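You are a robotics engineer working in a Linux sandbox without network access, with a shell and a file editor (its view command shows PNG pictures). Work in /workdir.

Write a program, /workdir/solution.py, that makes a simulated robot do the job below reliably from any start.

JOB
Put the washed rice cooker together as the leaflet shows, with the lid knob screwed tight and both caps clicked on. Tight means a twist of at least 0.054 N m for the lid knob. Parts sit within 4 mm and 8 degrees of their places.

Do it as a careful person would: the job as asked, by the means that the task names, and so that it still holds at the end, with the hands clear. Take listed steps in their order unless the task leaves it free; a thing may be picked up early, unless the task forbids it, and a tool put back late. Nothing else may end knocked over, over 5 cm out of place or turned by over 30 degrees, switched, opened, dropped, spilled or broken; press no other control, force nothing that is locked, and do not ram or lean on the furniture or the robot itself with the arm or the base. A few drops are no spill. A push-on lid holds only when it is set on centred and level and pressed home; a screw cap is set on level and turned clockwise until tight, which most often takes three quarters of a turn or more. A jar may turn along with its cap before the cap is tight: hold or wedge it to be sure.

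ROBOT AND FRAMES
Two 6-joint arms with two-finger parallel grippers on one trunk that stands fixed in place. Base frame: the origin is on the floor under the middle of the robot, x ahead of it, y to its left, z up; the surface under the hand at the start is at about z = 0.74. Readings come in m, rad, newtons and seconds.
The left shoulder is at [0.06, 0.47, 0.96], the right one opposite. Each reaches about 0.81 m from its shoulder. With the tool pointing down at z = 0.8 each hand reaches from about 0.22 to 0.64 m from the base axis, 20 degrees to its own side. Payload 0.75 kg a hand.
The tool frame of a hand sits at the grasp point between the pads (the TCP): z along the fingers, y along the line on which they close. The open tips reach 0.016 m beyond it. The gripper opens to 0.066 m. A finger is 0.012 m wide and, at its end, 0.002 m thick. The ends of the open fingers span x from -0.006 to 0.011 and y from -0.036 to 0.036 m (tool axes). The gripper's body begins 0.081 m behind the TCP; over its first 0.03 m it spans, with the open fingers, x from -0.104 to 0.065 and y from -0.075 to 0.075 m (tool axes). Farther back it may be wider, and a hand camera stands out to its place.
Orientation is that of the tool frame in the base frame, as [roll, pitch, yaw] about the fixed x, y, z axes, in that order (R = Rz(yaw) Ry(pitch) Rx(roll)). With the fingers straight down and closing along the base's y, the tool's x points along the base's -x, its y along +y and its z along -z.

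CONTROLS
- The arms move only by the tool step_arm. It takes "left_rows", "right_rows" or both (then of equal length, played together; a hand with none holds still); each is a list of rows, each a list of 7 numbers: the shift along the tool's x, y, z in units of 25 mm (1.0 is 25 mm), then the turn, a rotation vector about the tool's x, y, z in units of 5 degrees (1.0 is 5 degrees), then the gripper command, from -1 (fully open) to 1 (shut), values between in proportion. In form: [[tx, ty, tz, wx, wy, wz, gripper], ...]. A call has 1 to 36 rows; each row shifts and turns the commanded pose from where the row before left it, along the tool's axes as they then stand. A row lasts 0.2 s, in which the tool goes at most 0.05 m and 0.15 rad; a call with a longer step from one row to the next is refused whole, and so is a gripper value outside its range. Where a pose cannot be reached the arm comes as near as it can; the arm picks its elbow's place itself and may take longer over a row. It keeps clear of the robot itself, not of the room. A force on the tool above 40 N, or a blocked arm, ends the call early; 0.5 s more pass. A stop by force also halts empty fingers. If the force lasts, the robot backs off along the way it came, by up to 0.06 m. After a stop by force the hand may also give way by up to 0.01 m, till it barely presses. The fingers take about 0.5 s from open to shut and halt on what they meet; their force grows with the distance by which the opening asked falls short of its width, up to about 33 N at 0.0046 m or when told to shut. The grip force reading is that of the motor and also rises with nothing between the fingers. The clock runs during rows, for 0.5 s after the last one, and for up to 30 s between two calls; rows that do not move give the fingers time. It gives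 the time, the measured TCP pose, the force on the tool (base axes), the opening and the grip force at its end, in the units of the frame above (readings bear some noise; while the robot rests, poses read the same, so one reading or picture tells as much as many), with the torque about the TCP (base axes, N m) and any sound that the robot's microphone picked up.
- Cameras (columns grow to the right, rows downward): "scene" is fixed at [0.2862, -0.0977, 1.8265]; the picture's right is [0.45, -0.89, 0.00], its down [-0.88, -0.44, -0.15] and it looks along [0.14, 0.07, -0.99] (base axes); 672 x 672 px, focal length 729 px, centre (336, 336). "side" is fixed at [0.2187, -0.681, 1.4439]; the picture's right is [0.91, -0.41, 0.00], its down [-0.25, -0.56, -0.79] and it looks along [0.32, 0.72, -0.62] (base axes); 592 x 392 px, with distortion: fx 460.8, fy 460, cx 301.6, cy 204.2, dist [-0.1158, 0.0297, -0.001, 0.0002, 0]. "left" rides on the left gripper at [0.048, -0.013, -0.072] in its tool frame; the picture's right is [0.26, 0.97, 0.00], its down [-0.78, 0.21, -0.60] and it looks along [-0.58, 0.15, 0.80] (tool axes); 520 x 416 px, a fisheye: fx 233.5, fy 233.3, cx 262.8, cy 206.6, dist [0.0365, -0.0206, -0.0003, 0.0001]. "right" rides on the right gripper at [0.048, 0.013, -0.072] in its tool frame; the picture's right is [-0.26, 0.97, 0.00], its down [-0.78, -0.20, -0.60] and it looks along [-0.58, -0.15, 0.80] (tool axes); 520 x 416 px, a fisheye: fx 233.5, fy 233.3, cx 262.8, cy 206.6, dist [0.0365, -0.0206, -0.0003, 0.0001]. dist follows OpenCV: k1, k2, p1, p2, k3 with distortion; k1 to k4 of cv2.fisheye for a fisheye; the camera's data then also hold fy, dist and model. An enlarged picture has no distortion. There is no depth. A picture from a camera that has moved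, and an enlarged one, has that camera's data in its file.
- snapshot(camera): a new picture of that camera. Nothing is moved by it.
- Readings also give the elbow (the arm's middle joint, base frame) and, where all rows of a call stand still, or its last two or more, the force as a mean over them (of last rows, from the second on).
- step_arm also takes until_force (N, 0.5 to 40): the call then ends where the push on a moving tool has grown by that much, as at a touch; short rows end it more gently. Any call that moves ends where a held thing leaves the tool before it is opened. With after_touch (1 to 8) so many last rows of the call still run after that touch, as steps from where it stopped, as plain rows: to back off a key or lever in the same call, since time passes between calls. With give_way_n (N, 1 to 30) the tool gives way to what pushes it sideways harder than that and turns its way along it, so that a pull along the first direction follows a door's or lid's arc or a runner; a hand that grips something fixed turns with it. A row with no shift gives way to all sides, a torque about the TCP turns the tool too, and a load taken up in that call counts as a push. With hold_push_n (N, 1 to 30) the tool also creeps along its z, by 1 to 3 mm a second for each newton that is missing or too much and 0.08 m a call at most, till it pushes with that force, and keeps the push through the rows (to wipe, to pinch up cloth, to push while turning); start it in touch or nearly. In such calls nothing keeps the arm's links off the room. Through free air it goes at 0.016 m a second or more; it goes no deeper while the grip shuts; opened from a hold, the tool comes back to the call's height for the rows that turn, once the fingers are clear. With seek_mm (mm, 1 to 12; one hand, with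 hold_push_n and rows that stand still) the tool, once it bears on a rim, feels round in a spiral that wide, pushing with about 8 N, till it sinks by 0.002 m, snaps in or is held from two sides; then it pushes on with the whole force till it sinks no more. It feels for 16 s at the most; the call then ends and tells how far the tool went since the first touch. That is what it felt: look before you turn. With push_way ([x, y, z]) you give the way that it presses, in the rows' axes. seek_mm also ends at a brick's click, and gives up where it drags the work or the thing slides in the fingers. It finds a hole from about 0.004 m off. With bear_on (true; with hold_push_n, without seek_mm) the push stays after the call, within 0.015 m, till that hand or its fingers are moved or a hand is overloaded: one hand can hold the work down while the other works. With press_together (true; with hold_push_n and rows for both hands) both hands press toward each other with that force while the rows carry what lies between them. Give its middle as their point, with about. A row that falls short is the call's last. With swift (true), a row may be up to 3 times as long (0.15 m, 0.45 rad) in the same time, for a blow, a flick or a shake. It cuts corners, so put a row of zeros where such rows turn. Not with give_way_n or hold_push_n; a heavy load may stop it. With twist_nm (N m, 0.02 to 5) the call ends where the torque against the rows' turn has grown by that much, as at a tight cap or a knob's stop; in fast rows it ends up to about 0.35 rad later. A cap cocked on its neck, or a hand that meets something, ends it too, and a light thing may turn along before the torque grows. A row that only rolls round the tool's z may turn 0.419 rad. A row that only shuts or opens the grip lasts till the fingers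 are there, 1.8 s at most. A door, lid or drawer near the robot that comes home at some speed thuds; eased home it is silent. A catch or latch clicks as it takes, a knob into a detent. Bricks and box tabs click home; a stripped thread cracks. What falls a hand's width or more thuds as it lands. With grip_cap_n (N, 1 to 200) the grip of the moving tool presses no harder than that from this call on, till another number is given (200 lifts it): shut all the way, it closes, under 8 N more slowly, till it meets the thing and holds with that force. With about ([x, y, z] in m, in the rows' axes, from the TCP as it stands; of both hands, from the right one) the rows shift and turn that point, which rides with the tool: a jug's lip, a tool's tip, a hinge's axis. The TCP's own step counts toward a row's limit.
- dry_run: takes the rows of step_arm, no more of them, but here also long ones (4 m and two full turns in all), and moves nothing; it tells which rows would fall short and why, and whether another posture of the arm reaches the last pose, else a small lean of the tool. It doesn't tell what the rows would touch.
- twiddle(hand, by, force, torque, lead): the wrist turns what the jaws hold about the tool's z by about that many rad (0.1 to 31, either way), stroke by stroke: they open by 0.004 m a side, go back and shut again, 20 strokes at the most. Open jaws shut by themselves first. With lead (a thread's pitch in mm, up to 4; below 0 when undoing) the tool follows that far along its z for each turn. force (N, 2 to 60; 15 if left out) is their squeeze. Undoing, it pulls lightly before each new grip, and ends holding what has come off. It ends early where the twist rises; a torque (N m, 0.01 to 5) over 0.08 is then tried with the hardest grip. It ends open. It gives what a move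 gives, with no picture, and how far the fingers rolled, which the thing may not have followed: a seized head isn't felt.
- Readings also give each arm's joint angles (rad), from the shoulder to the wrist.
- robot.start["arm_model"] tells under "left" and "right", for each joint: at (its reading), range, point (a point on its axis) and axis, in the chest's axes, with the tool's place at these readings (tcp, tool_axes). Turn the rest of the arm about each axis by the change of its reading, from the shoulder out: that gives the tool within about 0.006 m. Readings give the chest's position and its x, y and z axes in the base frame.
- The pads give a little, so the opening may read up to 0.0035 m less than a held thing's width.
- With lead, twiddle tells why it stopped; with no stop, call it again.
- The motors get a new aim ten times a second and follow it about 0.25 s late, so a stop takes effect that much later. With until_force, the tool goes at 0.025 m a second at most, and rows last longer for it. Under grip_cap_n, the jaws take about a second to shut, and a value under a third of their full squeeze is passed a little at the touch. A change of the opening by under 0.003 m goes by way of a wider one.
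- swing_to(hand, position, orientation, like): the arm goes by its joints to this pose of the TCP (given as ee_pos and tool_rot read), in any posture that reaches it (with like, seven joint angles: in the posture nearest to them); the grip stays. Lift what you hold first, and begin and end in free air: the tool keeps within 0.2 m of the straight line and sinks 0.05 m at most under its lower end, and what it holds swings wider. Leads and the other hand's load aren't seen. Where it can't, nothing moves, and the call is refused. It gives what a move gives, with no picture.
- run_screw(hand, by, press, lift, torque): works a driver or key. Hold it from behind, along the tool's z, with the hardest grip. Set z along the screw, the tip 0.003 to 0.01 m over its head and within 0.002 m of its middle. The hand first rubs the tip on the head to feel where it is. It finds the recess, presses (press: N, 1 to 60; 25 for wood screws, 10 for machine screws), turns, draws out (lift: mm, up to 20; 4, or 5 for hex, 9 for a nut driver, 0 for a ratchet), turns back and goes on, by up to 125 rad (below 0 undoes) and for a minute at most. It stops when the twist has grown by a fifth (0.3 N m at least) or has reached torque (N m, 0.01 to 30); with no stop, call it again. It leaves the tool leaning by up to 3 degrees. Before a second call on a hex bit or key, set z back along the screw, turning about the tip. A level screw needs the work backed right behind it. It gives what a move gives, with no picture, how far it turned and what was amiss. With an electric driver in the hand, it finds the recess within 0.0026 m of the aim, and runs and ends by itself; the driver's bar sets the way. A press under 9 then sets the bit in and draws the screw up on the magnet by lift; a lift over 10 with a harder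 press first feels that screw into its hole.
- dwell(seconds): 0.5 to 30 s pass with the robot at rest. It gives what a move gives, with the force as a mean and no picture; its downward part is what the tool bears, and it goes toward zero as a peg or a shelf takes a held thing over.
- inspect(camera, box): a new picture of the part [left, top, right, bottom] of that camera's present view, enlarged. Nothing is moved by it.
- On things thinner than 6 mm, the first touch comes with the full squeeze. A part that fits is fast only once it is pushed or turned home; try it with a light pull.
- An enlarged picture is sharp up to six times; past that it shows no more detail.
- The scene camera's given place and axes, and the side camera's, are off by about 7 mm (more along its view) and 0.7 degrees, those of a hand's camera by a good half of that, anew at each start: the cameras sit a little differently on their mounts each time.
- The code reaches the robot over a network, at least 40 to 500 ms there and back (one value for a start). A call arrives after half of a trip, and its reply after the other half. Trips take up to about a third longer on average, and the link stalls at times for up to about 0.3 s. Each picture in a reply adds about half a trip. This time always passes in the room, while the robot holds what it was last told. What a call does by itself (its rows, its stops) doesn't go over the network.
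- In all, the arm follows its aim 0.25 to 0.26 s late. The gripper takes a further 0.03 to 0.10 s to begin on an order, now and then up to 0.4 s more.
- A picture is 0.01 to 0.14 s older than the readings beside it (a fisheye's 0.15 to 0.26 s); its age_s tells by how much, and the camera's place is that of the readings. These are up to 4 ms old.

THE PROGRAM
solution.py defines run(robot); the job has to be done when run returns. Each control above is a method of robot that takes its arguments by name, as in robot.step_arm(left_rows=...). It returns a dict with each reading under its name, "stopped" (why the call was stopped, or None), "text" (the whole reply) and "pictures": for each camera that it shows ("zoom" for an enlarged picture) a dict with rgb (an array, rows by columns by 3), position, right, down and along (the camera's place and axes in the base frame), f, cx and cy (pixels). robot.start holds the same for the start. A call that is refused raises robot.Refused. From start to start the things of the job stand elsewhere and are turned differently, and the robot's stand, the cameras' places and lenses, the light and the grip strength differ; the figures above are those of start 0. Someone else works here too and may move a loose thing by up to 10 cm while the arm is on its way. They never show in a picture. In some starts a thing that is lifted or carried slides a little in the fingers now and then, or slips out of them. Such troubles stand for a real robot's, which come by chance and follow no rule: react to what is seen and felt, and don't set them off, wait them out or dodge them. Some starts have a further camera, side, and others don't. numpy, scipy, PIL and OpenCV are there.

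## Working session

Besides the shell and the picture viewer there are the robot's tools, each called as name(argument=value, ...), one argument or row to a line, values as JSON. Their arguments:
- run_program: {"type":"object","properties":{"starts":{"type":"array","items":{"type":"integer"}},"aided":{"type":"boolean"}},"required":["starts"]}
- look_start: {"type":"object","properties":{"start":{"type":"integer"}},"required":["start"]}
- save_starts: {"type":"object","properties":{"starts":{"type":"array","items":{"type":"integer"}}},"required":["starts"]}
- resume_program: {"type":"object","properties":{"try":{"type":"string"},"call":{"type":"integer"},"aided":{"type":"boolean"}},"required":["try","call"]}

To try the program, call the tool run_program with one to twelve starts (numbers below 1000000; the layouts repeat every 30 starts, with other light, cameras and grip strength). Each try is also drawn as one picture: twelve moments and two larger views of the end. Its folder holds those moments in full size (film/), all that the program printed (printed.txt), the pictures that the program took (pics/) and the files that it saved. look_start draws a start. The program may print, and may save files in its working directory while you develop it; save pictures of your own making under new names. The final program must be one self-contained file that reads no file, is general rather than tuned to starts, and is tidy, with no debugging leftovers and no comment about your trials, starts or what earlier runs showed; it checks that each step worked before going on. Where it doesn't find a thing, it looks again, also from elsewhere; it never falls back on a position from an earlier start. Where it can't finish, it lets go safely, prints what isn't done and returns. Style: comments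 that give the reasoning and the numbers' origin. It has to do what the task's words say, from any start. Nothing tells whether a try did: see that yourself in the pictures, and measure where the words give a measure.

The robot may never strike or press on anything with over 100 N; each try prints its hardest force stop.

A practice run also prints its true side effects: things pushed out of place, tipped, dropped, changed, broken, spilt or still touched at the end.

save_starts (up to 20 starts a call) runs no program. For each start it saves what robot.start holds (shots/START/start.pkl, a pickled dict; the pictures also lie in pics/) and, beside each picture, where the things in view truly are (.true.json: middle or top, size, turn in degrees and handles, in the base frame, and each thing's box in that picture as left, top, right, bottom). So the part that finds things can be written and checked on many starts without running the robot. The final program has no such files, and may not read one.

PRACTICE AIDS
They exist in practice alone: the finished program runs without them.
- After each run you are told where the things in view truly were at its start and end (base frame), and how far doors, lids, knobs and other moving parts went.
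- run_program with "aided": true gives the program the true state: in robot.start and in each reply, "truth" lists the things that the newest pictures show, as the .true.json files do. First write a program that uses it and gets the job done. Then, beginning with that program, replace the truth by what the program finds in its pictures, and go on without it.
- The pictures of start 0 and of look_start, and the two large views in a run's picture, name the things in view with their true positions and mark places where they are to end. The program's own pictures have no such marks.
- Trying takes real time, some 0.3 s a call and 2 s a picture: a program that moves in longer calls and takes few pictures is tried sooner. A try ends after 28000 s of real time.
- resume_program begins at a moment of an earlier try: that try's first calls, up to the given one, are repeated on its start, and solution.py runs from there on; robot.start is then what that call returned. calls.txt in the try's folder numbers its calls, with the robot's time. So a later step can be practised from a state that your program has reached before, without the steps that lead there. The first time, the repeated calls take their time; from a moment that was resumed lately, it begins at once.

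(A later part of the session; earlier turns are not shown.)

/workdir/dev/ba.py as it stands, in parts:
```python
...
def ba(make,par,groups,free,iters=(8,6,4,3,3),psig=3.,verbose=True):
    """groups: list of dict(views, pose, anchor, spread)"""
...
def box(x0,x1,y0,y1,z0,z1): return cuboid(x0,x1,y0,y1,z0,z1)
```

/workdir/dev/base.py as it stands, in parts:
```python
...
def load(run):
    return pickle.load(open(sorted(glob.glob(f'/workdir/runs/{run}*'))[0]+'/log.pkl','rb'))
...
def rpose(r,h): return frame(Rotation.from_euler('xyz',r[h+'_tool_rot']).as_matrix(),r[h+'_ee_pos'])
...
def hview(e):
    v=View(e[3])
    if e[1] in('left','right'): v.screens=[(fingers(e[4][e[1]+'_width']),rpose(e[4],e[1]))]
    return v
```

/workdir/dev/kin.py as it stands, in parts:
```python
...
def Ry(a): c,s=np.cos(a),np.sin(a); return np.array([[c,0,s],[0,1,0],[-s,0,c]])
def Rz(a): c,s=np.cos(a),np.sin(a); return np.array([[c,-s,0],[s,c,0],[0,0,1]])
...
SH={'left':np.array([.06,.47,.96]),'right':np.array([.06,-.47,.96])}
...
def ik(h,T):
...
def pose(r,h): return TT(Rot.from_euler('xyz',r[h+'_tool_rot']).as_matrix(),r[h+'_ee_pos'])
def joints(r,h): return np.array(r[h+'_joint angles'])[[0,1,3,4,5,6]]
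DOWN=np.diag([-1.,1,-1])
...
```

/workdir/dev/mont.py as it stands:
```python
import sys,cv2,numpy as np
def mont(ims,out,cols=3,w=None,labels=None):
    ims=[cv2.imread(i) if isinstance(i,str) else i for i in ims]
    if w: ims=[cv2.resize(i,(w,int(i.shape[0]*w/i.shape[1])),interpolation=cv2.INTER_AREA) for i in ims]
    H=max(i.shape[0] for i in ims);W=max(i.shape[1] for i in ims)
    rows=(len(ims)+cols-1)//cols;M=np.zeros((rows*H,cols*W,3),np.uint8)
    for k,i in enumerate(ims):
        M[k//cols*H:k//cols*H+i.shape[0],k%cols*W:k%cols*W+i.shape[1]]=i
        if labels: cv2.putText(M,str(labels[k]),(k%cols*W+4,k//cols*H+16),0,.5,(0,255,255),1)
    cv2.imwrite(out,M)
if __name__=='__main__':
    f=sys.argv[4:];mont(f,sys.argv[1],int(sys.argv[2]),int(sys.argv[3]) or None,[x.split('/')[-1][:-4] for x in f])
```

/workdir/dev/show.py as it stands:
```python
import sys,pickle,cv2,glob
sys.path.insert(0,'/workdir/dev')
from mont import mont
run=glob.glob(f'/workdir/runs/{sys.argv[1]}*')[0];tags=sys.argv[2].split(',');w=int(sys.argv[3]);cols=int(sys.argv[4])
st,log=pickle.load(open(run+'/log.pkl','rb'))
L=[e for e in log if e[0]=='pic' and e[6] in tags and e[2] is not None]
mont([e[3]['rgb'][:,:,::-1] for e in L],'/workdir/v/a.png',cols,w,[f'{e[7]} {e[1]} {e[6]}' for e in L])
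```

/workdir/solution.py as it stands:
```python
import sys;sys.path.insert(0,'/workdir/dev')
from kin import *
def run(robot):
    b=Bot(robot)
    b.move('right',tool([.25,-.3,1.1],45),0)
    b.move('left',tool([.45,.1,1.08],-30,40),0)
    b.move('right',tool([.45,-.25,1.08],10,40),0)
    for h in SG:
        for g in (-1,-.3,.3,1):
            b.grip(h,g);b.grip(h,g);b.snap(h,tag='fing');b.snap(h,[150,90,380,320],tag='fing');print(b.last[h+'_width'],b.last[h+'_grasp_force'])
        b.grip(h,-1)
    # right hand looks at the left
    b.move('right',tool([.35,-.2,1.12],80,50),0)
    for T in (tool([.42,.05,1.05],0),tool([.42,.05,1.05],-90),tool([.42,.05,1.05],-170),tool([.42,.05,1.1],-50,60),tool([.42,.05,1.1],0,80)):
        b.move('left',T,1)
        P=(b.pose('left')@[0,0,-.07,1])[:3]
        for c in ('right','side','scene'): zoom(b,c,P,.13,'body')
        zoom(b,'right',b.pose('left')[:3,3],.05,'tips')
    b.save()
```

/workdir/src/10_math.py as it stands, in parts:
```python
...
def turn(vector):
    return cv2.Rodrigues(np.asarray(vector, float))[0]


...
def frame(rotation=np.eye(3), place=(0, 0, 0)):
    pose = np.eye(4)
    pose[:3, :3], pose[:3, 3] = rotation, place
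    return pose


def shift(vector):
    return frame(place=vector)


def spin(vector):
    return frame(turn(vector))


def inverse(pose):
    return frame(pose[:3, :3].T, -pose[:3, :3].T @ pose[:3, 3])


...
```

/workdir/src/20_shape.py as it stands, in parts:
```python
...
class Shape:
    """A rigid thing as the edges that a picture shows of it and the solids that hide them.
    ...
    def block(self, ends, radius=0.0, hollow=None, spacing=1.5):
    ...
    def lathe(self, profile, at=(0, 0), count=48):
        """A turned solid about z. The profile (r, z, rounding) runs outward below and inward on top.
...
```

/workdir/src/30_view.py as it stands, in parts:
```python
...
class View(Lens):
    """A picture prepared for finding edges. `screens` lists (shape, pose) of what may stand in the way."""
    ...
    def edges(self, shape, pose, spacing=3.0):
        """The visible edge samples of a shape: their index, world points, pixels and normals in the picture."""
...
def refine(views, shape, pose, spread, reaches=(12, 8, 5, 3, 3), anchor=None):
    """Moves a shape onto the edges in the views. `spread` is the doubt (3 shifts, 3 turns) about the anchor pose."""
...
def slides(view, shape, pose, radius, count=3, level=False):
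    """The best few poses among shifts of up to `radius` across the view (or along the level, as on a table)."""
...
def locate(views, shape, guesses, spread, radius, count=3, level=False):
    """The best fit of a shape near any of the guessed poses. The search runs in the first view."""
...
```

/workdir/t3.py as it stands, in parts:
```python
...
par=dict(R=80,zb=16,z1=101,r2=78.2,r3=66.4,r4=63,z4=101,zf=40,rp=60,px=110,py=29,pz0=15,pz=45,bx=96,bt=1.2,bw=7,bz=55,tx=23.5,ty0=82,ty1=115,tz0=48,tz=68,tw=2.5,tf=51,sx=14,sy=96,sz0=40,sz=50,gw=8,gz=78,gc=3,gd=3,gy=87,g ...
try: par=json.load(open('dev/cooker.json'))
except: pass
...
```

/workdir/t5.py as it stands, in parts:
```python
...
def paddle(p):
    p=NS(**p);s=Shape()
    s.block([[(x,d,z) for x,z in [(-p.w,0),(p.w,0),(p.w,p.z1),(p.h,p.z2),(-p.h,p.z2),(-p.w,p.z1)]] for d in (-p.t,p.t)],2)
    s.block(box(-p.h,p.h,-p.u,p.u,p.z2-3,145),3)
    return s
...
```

View /workdir/v/a.png

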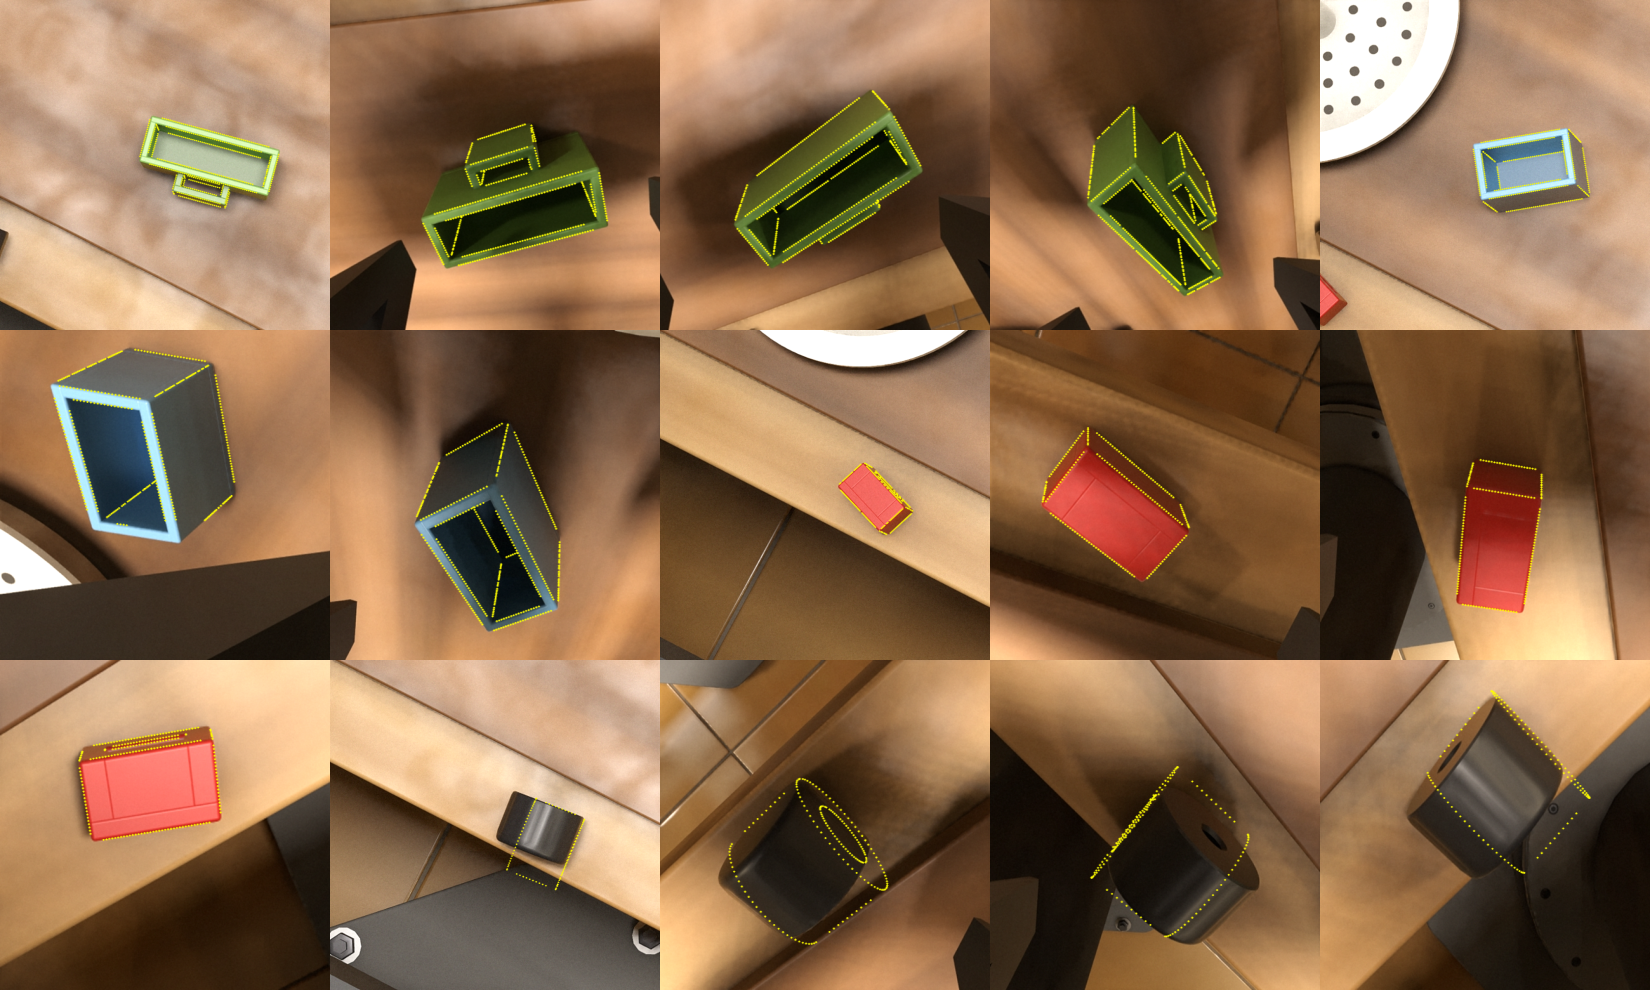

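```bash
cd /workdir; cat > dev/models.py <<'EOF'
from ba import *
from types import SimpleNamespace as NS
def cooker(p,s=None):
    p=NS(**p);s=s or Shape()
    s.lathe([(0,6),(p.R-6,6),(p.R,p.zb)],count=160);s.cones=[(c[0],c[1]*.99,c[2],c[3]*.99,c[2]+1e-3) for c in s.cones[:1]]
    s.lathe([(0,p.zb),(p.R,p.zb),(p.R,p.z1,0),(p.r2,105,0),(p.r3,105,0),(p.r4,p.z4,0),(p.r4,p.zf),(p.rp,p.zf,0),(0,p.zf)],count=160)
    s.block(box(-p.px,-70,-p.py,p.py,p.pz0,p.pz),2)
    s.block(box(-p.bx-p.bt,-p.bx+p.bt,-p.bw,p.bw,p.pz,p.bz),0.3,spacing=1)
    s.block(box(-p.tx,p.tx,p.ty0,p.ty1,p.tz0,p.tz),0.4,hollow=box(-p.tx+p.tw,p.tx-p.tw,p.ty0+p.tw,p.ty1-p.tw,p.tf,p.tz))
    s.block(box(-p.sx,p.sx,-p.sy,-76,p.sz0,p.sz),.8)
    poly=[(-p.gw,p.sz),(p.gw,p.sz),(p.gw,p.gz-p.gc),(p.gw-p.gd,p.gz),(-p.gw+p.gd,p.gz),(-p.gw,p.gz-p.gc)]
    s.block([[(x,-p.gy+d,z) for x,z in poly] for d in (-p.gt,p.gt)],0.3,spacing=1)
    return s
def world(p):
    s=cooker(p);q=NS(**p)
    s.block(box(q.ox-165,q.ox+165,q.oy-310,q.oy+310,-10,0),1,spacing=6)
    s.lathe([(0,0),(61,0,2),(61,76),(66,76),(66,78,0),(58.5,78,0),(58.5,3),(0,3)],at=(q.potx,q.poty),count=80)
    s.lathe([(0,0),(55,0),(55,q.kz-3),(66,q.kz-3),(66,q.kz,0),(53.5,q.kz,0),(53.5,3),(0,3)],at=(q.kx,q.ky),count=80)
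    return s
EOF
cat > t6.py <<'EOF'
import sys;sys.path.insert(0,'dev')
from models import *
par=json.load(open('dev/cooker.json'));par.update(ox=-65,oy=0,potx=20,poty=225,kx=-147,ky=225,kz=24,zb=20)
T=shift([.516,.054,.75]);G=[];E=[]
for run in ('005','006'):
    st,log=load(run)
    for k,e in enumerate(log):
        if e[0]!='pic' or e[2] is not None: continue
        v=hview(e);C=cooker(par);W=world(par)
        if len(v.edges(C,T)[0])<60: continue
        tcp=rpose(e[4],e[1])
        sp=np.array([.015]*3+[.05]*3);fs=[]
        for r in [np.zeros(3)]+[a*s*3*DEG for a in np.eye(3) for s in(-1,1)]:
            T0=shift(tcp[:3,3])@spin(r)@shift(-tcp[:3,3])@T
            for _,p in slides(v,C,T0,.025,1): fs.append(refine([v],W,p,sp,(14,10,7,5,4,3)))
        f=max(fs,key=lambda f:f.score)
        g=dict(views=[v],pose=f.pose,anchor=T,spread=sp*3,e=e,run=run,prev=[x for x in log[:k] if x[0]=='step'][-2:],score=f.score)
        if run=='006' and log[k+1][0]=='pic': g['views'].append(hview(log[k+1]))
        G.append(g)
print([round(g['score'],2) for g in G])
G=[g for g in G if g['score']>.3]
P={e[7]:e for e in log if e[0]=='pic'}
for ids in [(21,23,25,27,3,5),(22,24,28,4)]:
    vs=[View(P[i][3]) for i in ids];spr=[.01]*3+[.012]*3
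    f=locate(vs,world(par),[T],spr,.025);G.append(dict(views=vs,pose=f.pose,anchor=T,spread=spr,e=None))
par=ba(world,par,G,[k for k in par if k not in('px','zb')],(8,6,4,3,3,3),psig=4)
json.dump(par,open('dev/world.json','w'))
out=[]
for g in G:
    e=g['e']
    if e is None: continue
    A=rpose(e[4],e[1]);B=T@inverse(g['pose'])@A;d=gap(A,B);d[:3]*=1e3;d[3:]/=DEG
    q=np.array(e[4][e[1]+'_joint angles'])[[0,1,3,4,5,6]]
    print(g['run'],e[1][0],e[7],d[:3],d[3:]@A[:3,:3],q,round(refine(g['views'],world(par),g['pose'],[1]*6,(3,)).score,2));out.append((g['run'],e[1],e[4],A,B,g['prev']))
pickle.dump(out,open('dev/arm.pkl','wb'))
EOF
time python3 t6.py
```

```text
[np.float64(0.44), np.float64(0.44), np.float64(0.44), np.float64(0.48), np.float64(0.43), np.float64(0.44), np.float64(0.48), np.float64(0.51), np.float64(0.47), np.float64(0.43), np.float64(0.45), np.float64(0.42), np.float64(0.45), np.float64(0.42), np.float64(0.41), np.float64(0.42), np.float64(0.45), np.float64(0.44), np.float64(0.42), np.float64(0.43), np.float64(0.43), np.float64(0.42), np.float64(0.43), np.float64(0.43), np.float64(0.48), np.float64(0.43), np.float64(0.6), np.float64(0.59), np.float64(0.43), np.float64(0.46), np.float64(0.29), np.float64(0.57), np.float64(0.46), np.float64(0.4), np.float64(0.53), np.float64(0.51), np.float64(0.44), np.float64(0.5), np.float64(0.38), np.float64(0.45), np.float64(0.43)]
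score 0.4483542532970364 R=80.21(0.05) z1=99.16(0.11) r2=78.92(0.04) r3=63.03(0.06) r4=63.90(0.14) z4=102.13(0.17) zf=49.88(0.20) rp=59.68(0.10) py=30.27(0.04) pz0=17.73(0.15) pz=42.44(0.12) bx=96.35(0.08) bt=0.81(0.05) bw=7.09(0.11) bz=51.59(0.19) tx=24.07(0.03) ty0=84.80(0.06) ty1=116.97(0.06) tz0=46.50(0.17) tz=65.55(0.11) tw=2.95(0.04) tf=50.12(0.16) sx=14.03(0.06) sy=94.93(0.10) sz0=40.90(0.20) sz=49.93(0.16) gw=7.88(0.06) gz=78.19(0.18) gc=4.06(0.03) gd=2.74(0.21) gy=87.81(0.08) gt=1.78(0.05) ox=-65.10(0.09) oy=-0.32(0.14) potx=19.79(0.08) poty=224.93(0.08) kx=-146.98(0.09) ky=224.25(0.11) kz=27.94(0.17)
005 l 5 [-1.39  5.4   3.85] [ 1.9   1.46 -3.95] [0.78 0.09 1.66 0.   1.39 0.08] 0.5
005 l 8 [-0.56  6.24  4.19] [ 1.94  1.59 -3.8 ] [0.77 0.42 1.26 0.   1.47 0.07] 0.5
005 l 11 [-0.43  8.17  0.56] [ 1.19  1.4  -4.79] [ 0.78  0.19  1.64 -0.04  0.97  0.1 ] 0.49
005 l 14 [ 2.88 11.82 -2.71] [ 0.04  1.29 -5.26] [ 0.8   0.15  1.88 -0.17  0.41  0.23] 0.49
005 l 17 [-0.62  6.75  2.02] [-0.56  2.51 -3.78] [ 0.98  0.56  1.13 -0.15  1.36  1.01] 0.47
005 l 20 [0.14 6.92 2.35] [-0.48  1.8  -4.65] [0.89 0.38 1.47 0.1  0.92 0.87] 0.47
005 l 23 [0.99 6.87 4.34] [ 2.36 -1.26 -3.86] [ 0.6   0.43  1.3   0.    1.41 -0.97] 0.53
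005 l 26 [2.95 6.37 4.55] [ 1.5  -2.07 -4.44] [ 0.45  0.3   1.56  0.43  1.11 -1.29] 0.52
005 l 29 [3.3  5.23 3.94] [ 1.32 -2.69 -3.69] [ 0.6   0.42  1.25  0.    1.47 -1.67] 0.53
005 l 32 [-0.96  6.78  4.05] [ 0.84  2.24 -3.95] [ 0.92  0.32  1.5  -0.    1.32  0.56] 0.48
005 l 35 [-0.13  4.02  4.57] [-1.66  2.39 -3.86] [0.92 0.32 1.51 0.   1.32 1.44] 0.48
005 l 38 [-1.05  6.83  3.86] [ 0.87  2.22 -3.92] [0.91 0.32 1.5  0.   1.32 0.56] 0.48
005 l 41 [-1.09  7.41  4.24] [ 0.74  1.96 -4.18] [0.91 0.38 1.6  0.   1.17 0.56] 0.47
005 l 44 [-0.89  6.68  4.  ] [ 0.83  2.26 -3.97] [ 0.92  0.32  1.51 -0.    1.31  0.56] 0.49
005 l 47 [-0.13  5.89  3.78] [ 0.88  2.51 -3.67] [ 0.92  0.29  1.38 -0.    1.47  0.56] 0.46
005 l 50 [-0.88  6.35  4.  ] [ 0.83  2.18 -3.98] [0.91 0.31 1.51 0.01 1.31 0.56] 0.48
005 l 53 [-0.84  7.07  3.57] [ 0.7   2.2  -3.98] [ 0.97  0.27  1.59 -0.    1.29  0.62] 0.47
005 l 56 [-0.83  6.52  3.99] [ 0.88  2.21 -3.97] [0.92 0.32 1.5  0.   1.31 0.56] 0.49
005 l 59 [-1.01  6.25  4.12] [ 1.02  2.2  -3.89] [ 0.86  0.39  1.4  -0.    1.36  0.51] 0.47
005 l 62 [-1.03  6.87  3.86] [ 0.83  2.19 -3.95] [0.92 0.32 1.5  0.   1.32 0.56] 0.48
005 l 65 [-1.45  5.98  3.67] [ 0.94  2.13 -4.08] [0.87 0.25 1.61 0.   1.28 0.52] 0.48
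005 l 68 [-0.87  6.43  3.96] [ 0.8   2.23 -3.99] [0.92 0.32 1.5  0.   1.31 0.56] 0.47
005 l 71 [-0.94  7.3   3.98] [ 0.7   2.22 -3.82] [ 0.95  0.41  1.37 -0.01  1.37  0.61] 0.47
005 l 74 [-0.98  6.71  3.83] [ 0.9   2.2  -3.95] [0.91 0.33 1.5  0.   1.32 0.56] 0.48
005 l 77 [ 4.15  9.83 -0.33] [ 1.16  2.   -5.54] [ 0.75  0.51  1.33  0.01  0.69 -0.  ] 0.44
006 l 31 [-1.25  6.2   5.53] [-0.52  1.87 -5.23] [0.87 0.28 2.21 0.   0.64 0.87] 0.5
006 l 56 [2.95 4.41 5.27] [-2.24 -1.23 -3.73] [ 1.15  0.51  1.23 -0.02  1.42 -3.06] 0.54
006 l 61 [5.29 3.43 3.53] [-2.22 -1.88 -3.92] [ 1.16  0.51  1.23 -0.03  1.41 -3.06] 0.58
006 l 66 [4.35 7.56 4.27] [ 1.51 -1.46 -5.3 ] [ 0.7   0.37  1.9   0.34  0.74 -1.28] 0.46
006 l 71 [-2.07  3.43  4.1 ] [ 1.09  1.76 -5.12] [0.58 0.12 2.16 0.   0.85 0.23] 0.53
006 l 86 [-1.28  9.2  -1.48] [-0.81  1.49 -5.82] [ 0.46  0.26  1.96 -0.35  0.41  0.57] 0.52
006 l 91 [-0.06  5.94  5.12] [-0.01  2.58 -3.75] [0.92 0.69 1.07 0.01 1.37 0.91] 0.44
006 l 96 [ 1.78 10.95 -0.06] [-0.52  1.9  -5.01] [ 0.97  0.52  1.54 -0.29  0.78  0.79] 0.45
006 l 101 [1.61 7.82 4.23] [ 2.42 -1.5  -3.71] [ 0.56  0.71  0.99  0.    1.43 -1.01] 0.54
006 l 106 [-1.43  7.06  1.2 ] [ 0.83  1.92 -4.72] [ 0.65  0.46  1.42 -0.1   0.98  0.35] 0.51
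006 r 112 [ 0.87 -3.68  1.94] [0.2  0.41 0.22] [0.98 0.67 1.37 0.   1.1  0.81] 0.4
006 r 117 [ 2.33  3.18 -0.88] [ 0.08 -1.17  0.25] [ 0.98  0.63  1.37 -0.    1.1  -1.99] 0.48
006 r 122 [ 3.23 -1.26  1.26] [-0.57  0.11  0.19] [ 0.92  0.5   1.72  0.28  0.59 -0.69] 0.4
006 r 127 [ 3.19 -2.26  0.52] [-0.5   0.1   0.13] [ 0.69  0.68  1.22  0.19  0.83 -0.45] 0.42
006 r 147 [ 3.19 -3.22 -0.8 ] [-0.24 -0.25 -0.05] [ 0.51  0.01  1.94  0.01  1.18 -1.07] 0.47
real	0m46.872s
user	0m48.305s
sys	0m1.634s
```

```bash
cd /workdir; cat > t7.py <<'EOF'
import sys;sys.path.insert(0,'dev')
from base import *
import kin
from scipy.optimize import least_squares
D=[d for d in pickle.load(open('dev/arm.pkl','rb')) if d[1]=='left' and abs(d[2]['left_joint angles'][6])<3]
h='left'
def axes(q):
    s=-1;R0=kin.Rz(s*q[0]);R1=R0@kin.Ry(q[1]);p1=kin.SH[h];p2=p1+R1@[.06,0,.3];R2=R1@kin.Ry(q[2]);p4=p2+R2@[0,0,.3];R3=R2@kin.Rz(s*q[3]);R4=R3@kin.Ry(q[4])
    return np.array([s*Z,R0[:,1],R0[:,1],s*R2[:,2],R3[:,1],s*R4[:,2]]),np.array([p1,p1,p2,p2,p4,p4]),[((p1+p2)/2,.8),((p2+p4)/2,.8),(p4+.08*R4[:,2],.8)]
def grav(q):
    a,p,m=axes(q);t=np.zeros(6)
    for j in range(6):
        for k,(c,w) in enumerate(m):
            if j<[2,4,6][k]: t[j]+=a[j]@np.cross(c-p[j],-9.81*w*Z)
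    return t
def feats(d):
    q=kin.joints(d[2],h);a,p,_=axes(q);A=d[3];tcp=A[:3,3]
    J=np.array([np.r_[np.cross(a[j],tcp-p[j]),a[j]] for j in range(6)]).T
    F={'off':J,'grav':(J*grav(q))[:,1:5],'gain':J*q}
    R=A[:3,:3];F['tool']=np.block([[R,0*R],[0*R,R]])
    F['base']=np.array([np.r_[e,0,0,0] for e in np.eye(3)]+[np.r_[np.cross(e,tcp-[.5,0,.75]),e] for e in np.eye(3)]).T
    F['sin']=np.hstack([J*np.sin(q),J*np.cos(q)])
    qp=kin.joints(d[5][0][4],h);F['back']=J*np.sign(q-qp)
    return F
Fs=[feats(d) for d in D];Yv=np.array([gap(d[3],d[4]) for d in D]);W=np.array([1e3]*3+[57.3*3]*3)
for use in (['off','tool'],['off','tool','grav'],['off','tool','grav','base'],['off','tool','grav','base','gain'],['off','tool','grav','base','back'],['off','tool','grav','base','sin']):
    A=np.array([np.hstack([F[k] for k in use]) for F in Fs])*W[None,:,None];y=Yv*W
    sg={'off':[.05]*6,'tool':[.004]*3+[.007]*3,'grav':[.01]*4,'base':[.001]*3+[.002]*3,'gain':[.02]*6,'back':[.003]*6,'sin':[.01]*12}
    pr=np.diag(np.concatenate([sg[k] for k in use])**-2.)*.3**2
    M=A.reshape(-1,A.shape[2]);x=np.linalg.solve(M.T@M+pr,M.T@y.ravel());r=(y-A@x)/[1,1,1,3,3,3]
    print(use,r.std(0));i=0
    for k in use: n=len(sg[k]);print('    ',k,x[i:i+n]*1e3);i+=n
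    if len(use)==3: r3=r
print(r3)
EOF
python3 t7.py
```

```text
['off', 'tool'] [0.56 1.09 0.65 0.16 0.21 0.13]
     off [-23.25   7.99 -12.03  38.86  30.56  35.03]
     tool [ 2.01  1.44 -4.15 -1.64 -3.55 -2.51]
['off', 'tool', 'grav'] [0.55 1.05 0.48 0.12 0.25 0.13]
     off [-23.35  18.07 -16.32  39.11  29.83  34.44]
     tool [ 2.05  1.48 -5.21 -1.49 -4.3  -2.91]
     grav [ -1.19   1.34  -4.04 -14.16]
['off', 'tool', 'grav', 'base'] [0.42 0.4  0.31 0.09 0.18 0.12]
     off [-19.93  -3.91   3.86  40.92  22.65  44.47]
     tool [ 3.08  0.15 -2.44 -4.49 -6.37 -0.67]
     grav [-0.28  1.6   1.86  0.38]
     base [ 4.34 -1.52  1.34  0.88  2.5  -5.45]
['off', 'tool', 'grav', 'base', 'gain'] [0.42 0.36 0.31 0.09 0.18 0.1 ]
     off [-20.26  -8.82  24.89  40.97  25.53  44.41]
     tool [ 3.22  0.19 -2.59 -4.46 -6.42 -0.79]
     grav [ 0.43 -1.75 -8.47  2.25]
     base [ 4.88 -2.14  0.69  0.72  2.27 -5.38]
     gain [ 0.24 -6.14 -5.17 -7.11 -1.68 -1.18]
['off', 'tool', 'grav', 'base', 'back'] [0.42 0.4  0.31 0.09 0.18 0.12]
     off [-19.87  -4.07   4.61  40.81  22.67  44.57]
     tool [ 3.08  0.15 -2.48 -4.48 -6.34 -0.6 ]
     grav [-0.23  1.33  1.39  1.37]
     base [ 4.31 -1.51  1.32  0.82  2.56 -5.43]
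     back [-0.04 -0.1  -0.04 -0.03  0.24  0.23]
['off', 'tool', 'grav', 'base', 'sin'] [0.42 0.35 0.29 0.08 0.18 0.1 ]
     off [-23.26  -7.    12.5   49.62  26.26  41.67]
     tool [ 3.25  0.2  -2.61 -4.34 -6.44 -0.75]
     grav [ 0.08 -2.52 -5.21  3.86]
     base [ 4.71 -2.06  0.78  0.81  2.56 -5.19]
     sin [ 2.03 -4.38  6.77 -5.34 -3.35 -2.28  2.43  0.35  5.58 -8.94 -0.75  3.93]
[[ 0.14  0.31 -0.27 -0.07 -0.19  0.07]
 [ 0.   -0.69  0.11  0.12  0.01  0.1 ]
 [-0.5  -0.15 -0.47 -0.11  0.03  0.09]
 [-0.36  0.38 -0.77 -0.29  0.23 -0.24]
 [ 0.36 -0.84 -0.07  0.15  0.12 -0.15]
 [-0.63 -0.87  0.72  0.26  0.19 -0.12]
 [ 0.11  0.34  0.26 -0.1  -0.12  0.03]
 [-0.18 -0.66 -0.38 -0.28  0.09  0.07]
 [ 1.53  0.16 -0.1  -0.02  0.07 -0.01]
 [ 0.05  0.78  0.05  0.01 -0.07 -0.1 ]
 [ 1.95 -0.12  0.54  0.08  0.35 -0.18]
 [-0.05  0.83 -0.13 -0.03 -0.07 -0.12]
 [-0.4   1.19  0.31 -0.05 -0.26 -0.17]
 [ 0.07  0.7  -0.    0.02 -0.05 -0.08]
 [ 1.02 -0.01 -0.24  0.09  0.15 -0.03]
 [ 0.07  0.38 -0.05  0.03 -0.11 -0.07]
 [ 0.19  1.39 -0.42 -0.07 -0.14 -0.12]
 [ 0.13  0.51 -0.02 -0.03 -0.08 -0.08]
 [-0.04 -0.12  0.09  0.   -0.03 -0.06]
 [-0.06  0.83 -0.13 -0.01 -0.11 -0.09]
 [-0.03  0.35 -0.35 -0.04 -0.12 -0.04]
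 [ 0.09  0.41 -0.04  0.04 -0.09 -0.06]
 [-0.39  0.93 -0.07  0.03 -0.14 -0.11]
 [-0.06  0.68 -0.18 -0.06 -0.08 -0.1 ]
 [ 1.36 -2.02  0.21  0.07  1.27  0.13]
 [-0.09  1.16  1.96  0.02  0.08 -0.06]
 [ 0.08  1.83  0.35 -0.21  0.12  0.19]
 [ 0.34 -1.4   0.24  0.04 -0.03  0.16]
 [ 0.41 -2.89 -0.42 -0.28  0.15  0.4 ]
 [ 0.34 -1.24  0.96  0.06  0.17 -0.17]
 [ 0.23  0.35 -0.14  0.    0.08  0.01]
 [ 0.58 -0.33  0.07 -0.2   0.06 -0.09]
 [-0.04 -2.16 -0.08  0.    0.19  0.04]]
```

```bash
cd /workdir
cat > t8.py <<'EOF'
import sys;sys.path.insert(0,'dev')
from base import *
import kin
for run in ('005',):
    st,log=load(run);h='left'
    C=rpose(st,h);C[:3,:3]=kin.DOWN;out=[];qp=None
    for e in log:
        if e[0]!='step' or e[1]!=h: continue
        for r in e[2]: C=C@frame(turn(np.array(r[3:6])*5*DEG),np.array(r[:3])*.025)
        q=kin.ik(h,rpose(e[4],h));qc=kin.ik(h,C)
        if qp is not None: print((qc-qp)*1e3,(qc-q)*1e3,e[4]['left_contact_force'])
        qp=qc
EOF
python3 t8.py | tail -34
```

```text
[ 161.5   106.91 -301.25 -444.98  350.41 -359.72] [  0.8    2.73  -1.62  -1.93 -12.5   -7.91] [-7.8, 5.2, -2.8]
[  4.49  46.75 -28.27  -0.47   8.19  -9.73] [  3.62   1.72   0.47  -4.04 -15.36  -1.16] [-5.1, 2.6, -1.2]
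[ 310.05  -93.21  252.39   -5.94 -159.11 2235.5 ] [  2.17 -31.11  13.6   -3.79 -16.47   4.63] [2.0, -1.8, -2.1]
[ -0.47 -34.98  11.85   4.31   0.43   4.89] [  1.46 -31.81  12.56  -0.7  -16.69   4.51] [6.3, -7.1, 0.3]
[ -0.87  -0.31  -1.6    3.18  -0.02 872.46] [ -0.84 -27.79   8.85  -0.44 -18.59   4.1 ] [3.0, -2.2, -0.7]
[-2.32  4.06 -3.8   0.3  -1.84 -0.39] [ -3.13 -22.9    4.82  -0.41 -19.05   3.8 ] [-0.2, -0.3, -2.2]
[  -2.29    4.91   -4.09    0.03   -0.42 -872.96] [ -2.9  -16.82   1.35  -2.38 -14.43  -3.93] [-1.0, 0.6, -2.0]
[ 0.27  6.11 -3.52 -2.11  4.63 -7.62] [ -2.26 -10.45  -0.83  -3.35 -13.33  -4.47] [-2.8, 3.3, -3.5]
[   0.27   62.47   86.4    -1.14 -143.57   -0.4 ] [ -0.88   3.7   14.08  -4.08 -17.37   5.35] [0.9, -1.2, 3.2]
[ 1.67 12.58 17.72 -0.43 -5.29  9.62] [ -0.01   7.95   8.9   -2.21 -12.74   5.12] [0.7, -1.4, 2.7]
[  1.16 -52.28 -93.92   1.93 149.89  -0.38] [  1.95 -29.83  -5.23  -0.94  -8.85   5.47] [0.7, 2.5, -4.1]
[  1.89 -36.45 -15.39   0.78   3.81   0.66] [ -0.25 -26.27 -10.66   0.11  -7.84   4.46] [-0.2, 1.0, -5.1]
[  -2.4   -28.03 -127.69    1.49  154.86   -1.23] [ -2.83 -30.5   -3.82   1.56 -11.31   1.27] [-0.9, 0.6, -5.6]
[-2.56 -2.71  4.39  1.47 -2.54 -3.2 ] [ -5.99 -31.25   0.02   3.26 -13.03  -2.55] [1.4, -1.6, -3.0]
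[  -2.79   32.1   123.99    1.81 -154.7    -4.  ] [ -8.74   0.24  11.3    6.75 -16.28  -6.77] [1.6, -1.9, 3.0]
[-2.78 30.09 13.46  3.08 -4.01 -3.96] [ -3.34  10.06   3.29  -3.82 -14.16   2.48] [2.1, -1.5, 3.0]
[ 60.9  -47.43  78.7  -10.49 -27.12  65.33] [  4.03 -25.15   2.63  -6.89 -12.69  11.82] [4.9, -6.7, 1.3]
[  8.07 -36.16   0.07  -3.63   1.52   9.73] [ -0.13 -24.86   1.08  -3.29 -11.82   7.97] [4.1, -5.1, -0.8]
[-61.64  56.89 -87.47   6.58  29.95 -62.04] [ -3.84  14.23 -18.89  -2.67  -4.99  -4.35] [-4.8, 6.2, -1.2]
[ -2.67  40.27 -21.79  -1.81   7.61 -10.48] [ -5.5   14.67 -19.07  -5.92  -3.35  -4.61] [-5.7, 6.9, -2.0]
[-52.54  64.05 -99.64  -2.67  37.2  -51.51] [ -5.72  12.57 -16.49  -2.25  -5.89  -5.29] [-7.2, 7.8, -2.0]
[-0.96 -2.86  5.59  3.23 -4.48 -1.14] [ -5.57   9.68  -9.83  -0.8  -10.43  -4.94] [-5.4, 6.1, -1.8]
[ 51.19 -66.49 106.51   0.86 -40.74  51.57] [  3.21 -31.84   9.43  -0.   -13.65   3.33] [6.4, -7.2, 0.3]
[  9.52 -41.46  17.86   0.92  -1.94   8.93] [  0.72 -31.5    9.33  -0.96 -13.57   3.59] [5.5, -6.7, 1.0]
[-47.08 -74.19 111.36   1.24 -36.85 -44.88] [ -4.32 -33.98  18.59  -0.64 -19.56  -1.98] [5.1, -6.6, 0.5]
[-4.55 -2.59  9.02 -1.28 -5.65 -4.63] [ -3.18 -34.97  17.99  -1.93 -17.18  -0.91] [5.8, -6.8, 0.7]
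[  45.96   73.28 -111.29   -3.06   38.92   46.27] [  2.63   3.48  -0.14  -5.72 -11.31   7.5 ] [-4.3, 7.0, -2.2]
[  4.59  39.54 -20.16  -2.05   6.73   6.91] [ 0.83  4.86 -2.91 -5.   -7.87  7.17] [-4.3, 6.7, -1.6]
[  37.39   82.31 -129.      0.44   48.88   38.57] [ 1.49  6.08 -5.77 -5.65 -5.72  9.25] [-5.0, 6.8, -2.0]
[ 1.05  0.9  -1.77 -0.5   1.22  2.68] [ -0.89   3.    -1.24   0.34 -13.75  -1.82] [-4.8, 8.5, -2.3]
[-41.73 -83.68 131.31   6.55 -54.18 -50.66] [ -5.3  -28.77  10.45   1.36 -16.42  -2.94] [6.3, -7.8, 0.3]
[ -4.51 -32.55  11.65   0.69  -1.88  -1.02] [ -4.43 -29.72  10.95   0.19 -15.12   1.77] [5.0, -7.5, 0.2]
[-164.67  183.34 -170.5     6.39 -622.36 -564.9 ] [ -1.76   0.63  -1.03  -0.05 -18.87   2.18] [-6.5, 5.4, -1.0]
[  4.67  30.51 -12.86  -7.86  -3.52   5.08] [  1.2   -0.57   1.46  -7.32 -18.02   6.24] [-7.2, 7.2, -0.7]
```

```bash
cd /workdir; ls; wc -l src/* dev/*.py; ls runs
```

```text
dev
pics
runs
shots
solution.py
src
start0
t1.py
t2.py
t3.py
t4.py
t5.py
t6.py
t7.py
t8.py
v
   77 src/10_math.py
  138 src/20_shape.py
  185 src/30_view.py
   36 dev/ba.py
   36 dev/base.py
   83 dev/kin.py
   19 dev/models.py
   12 dev/mont.py
    7 dev/show.py
  593 total
001_start0
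004_start0
005_start0
006_start0
007_start1
```

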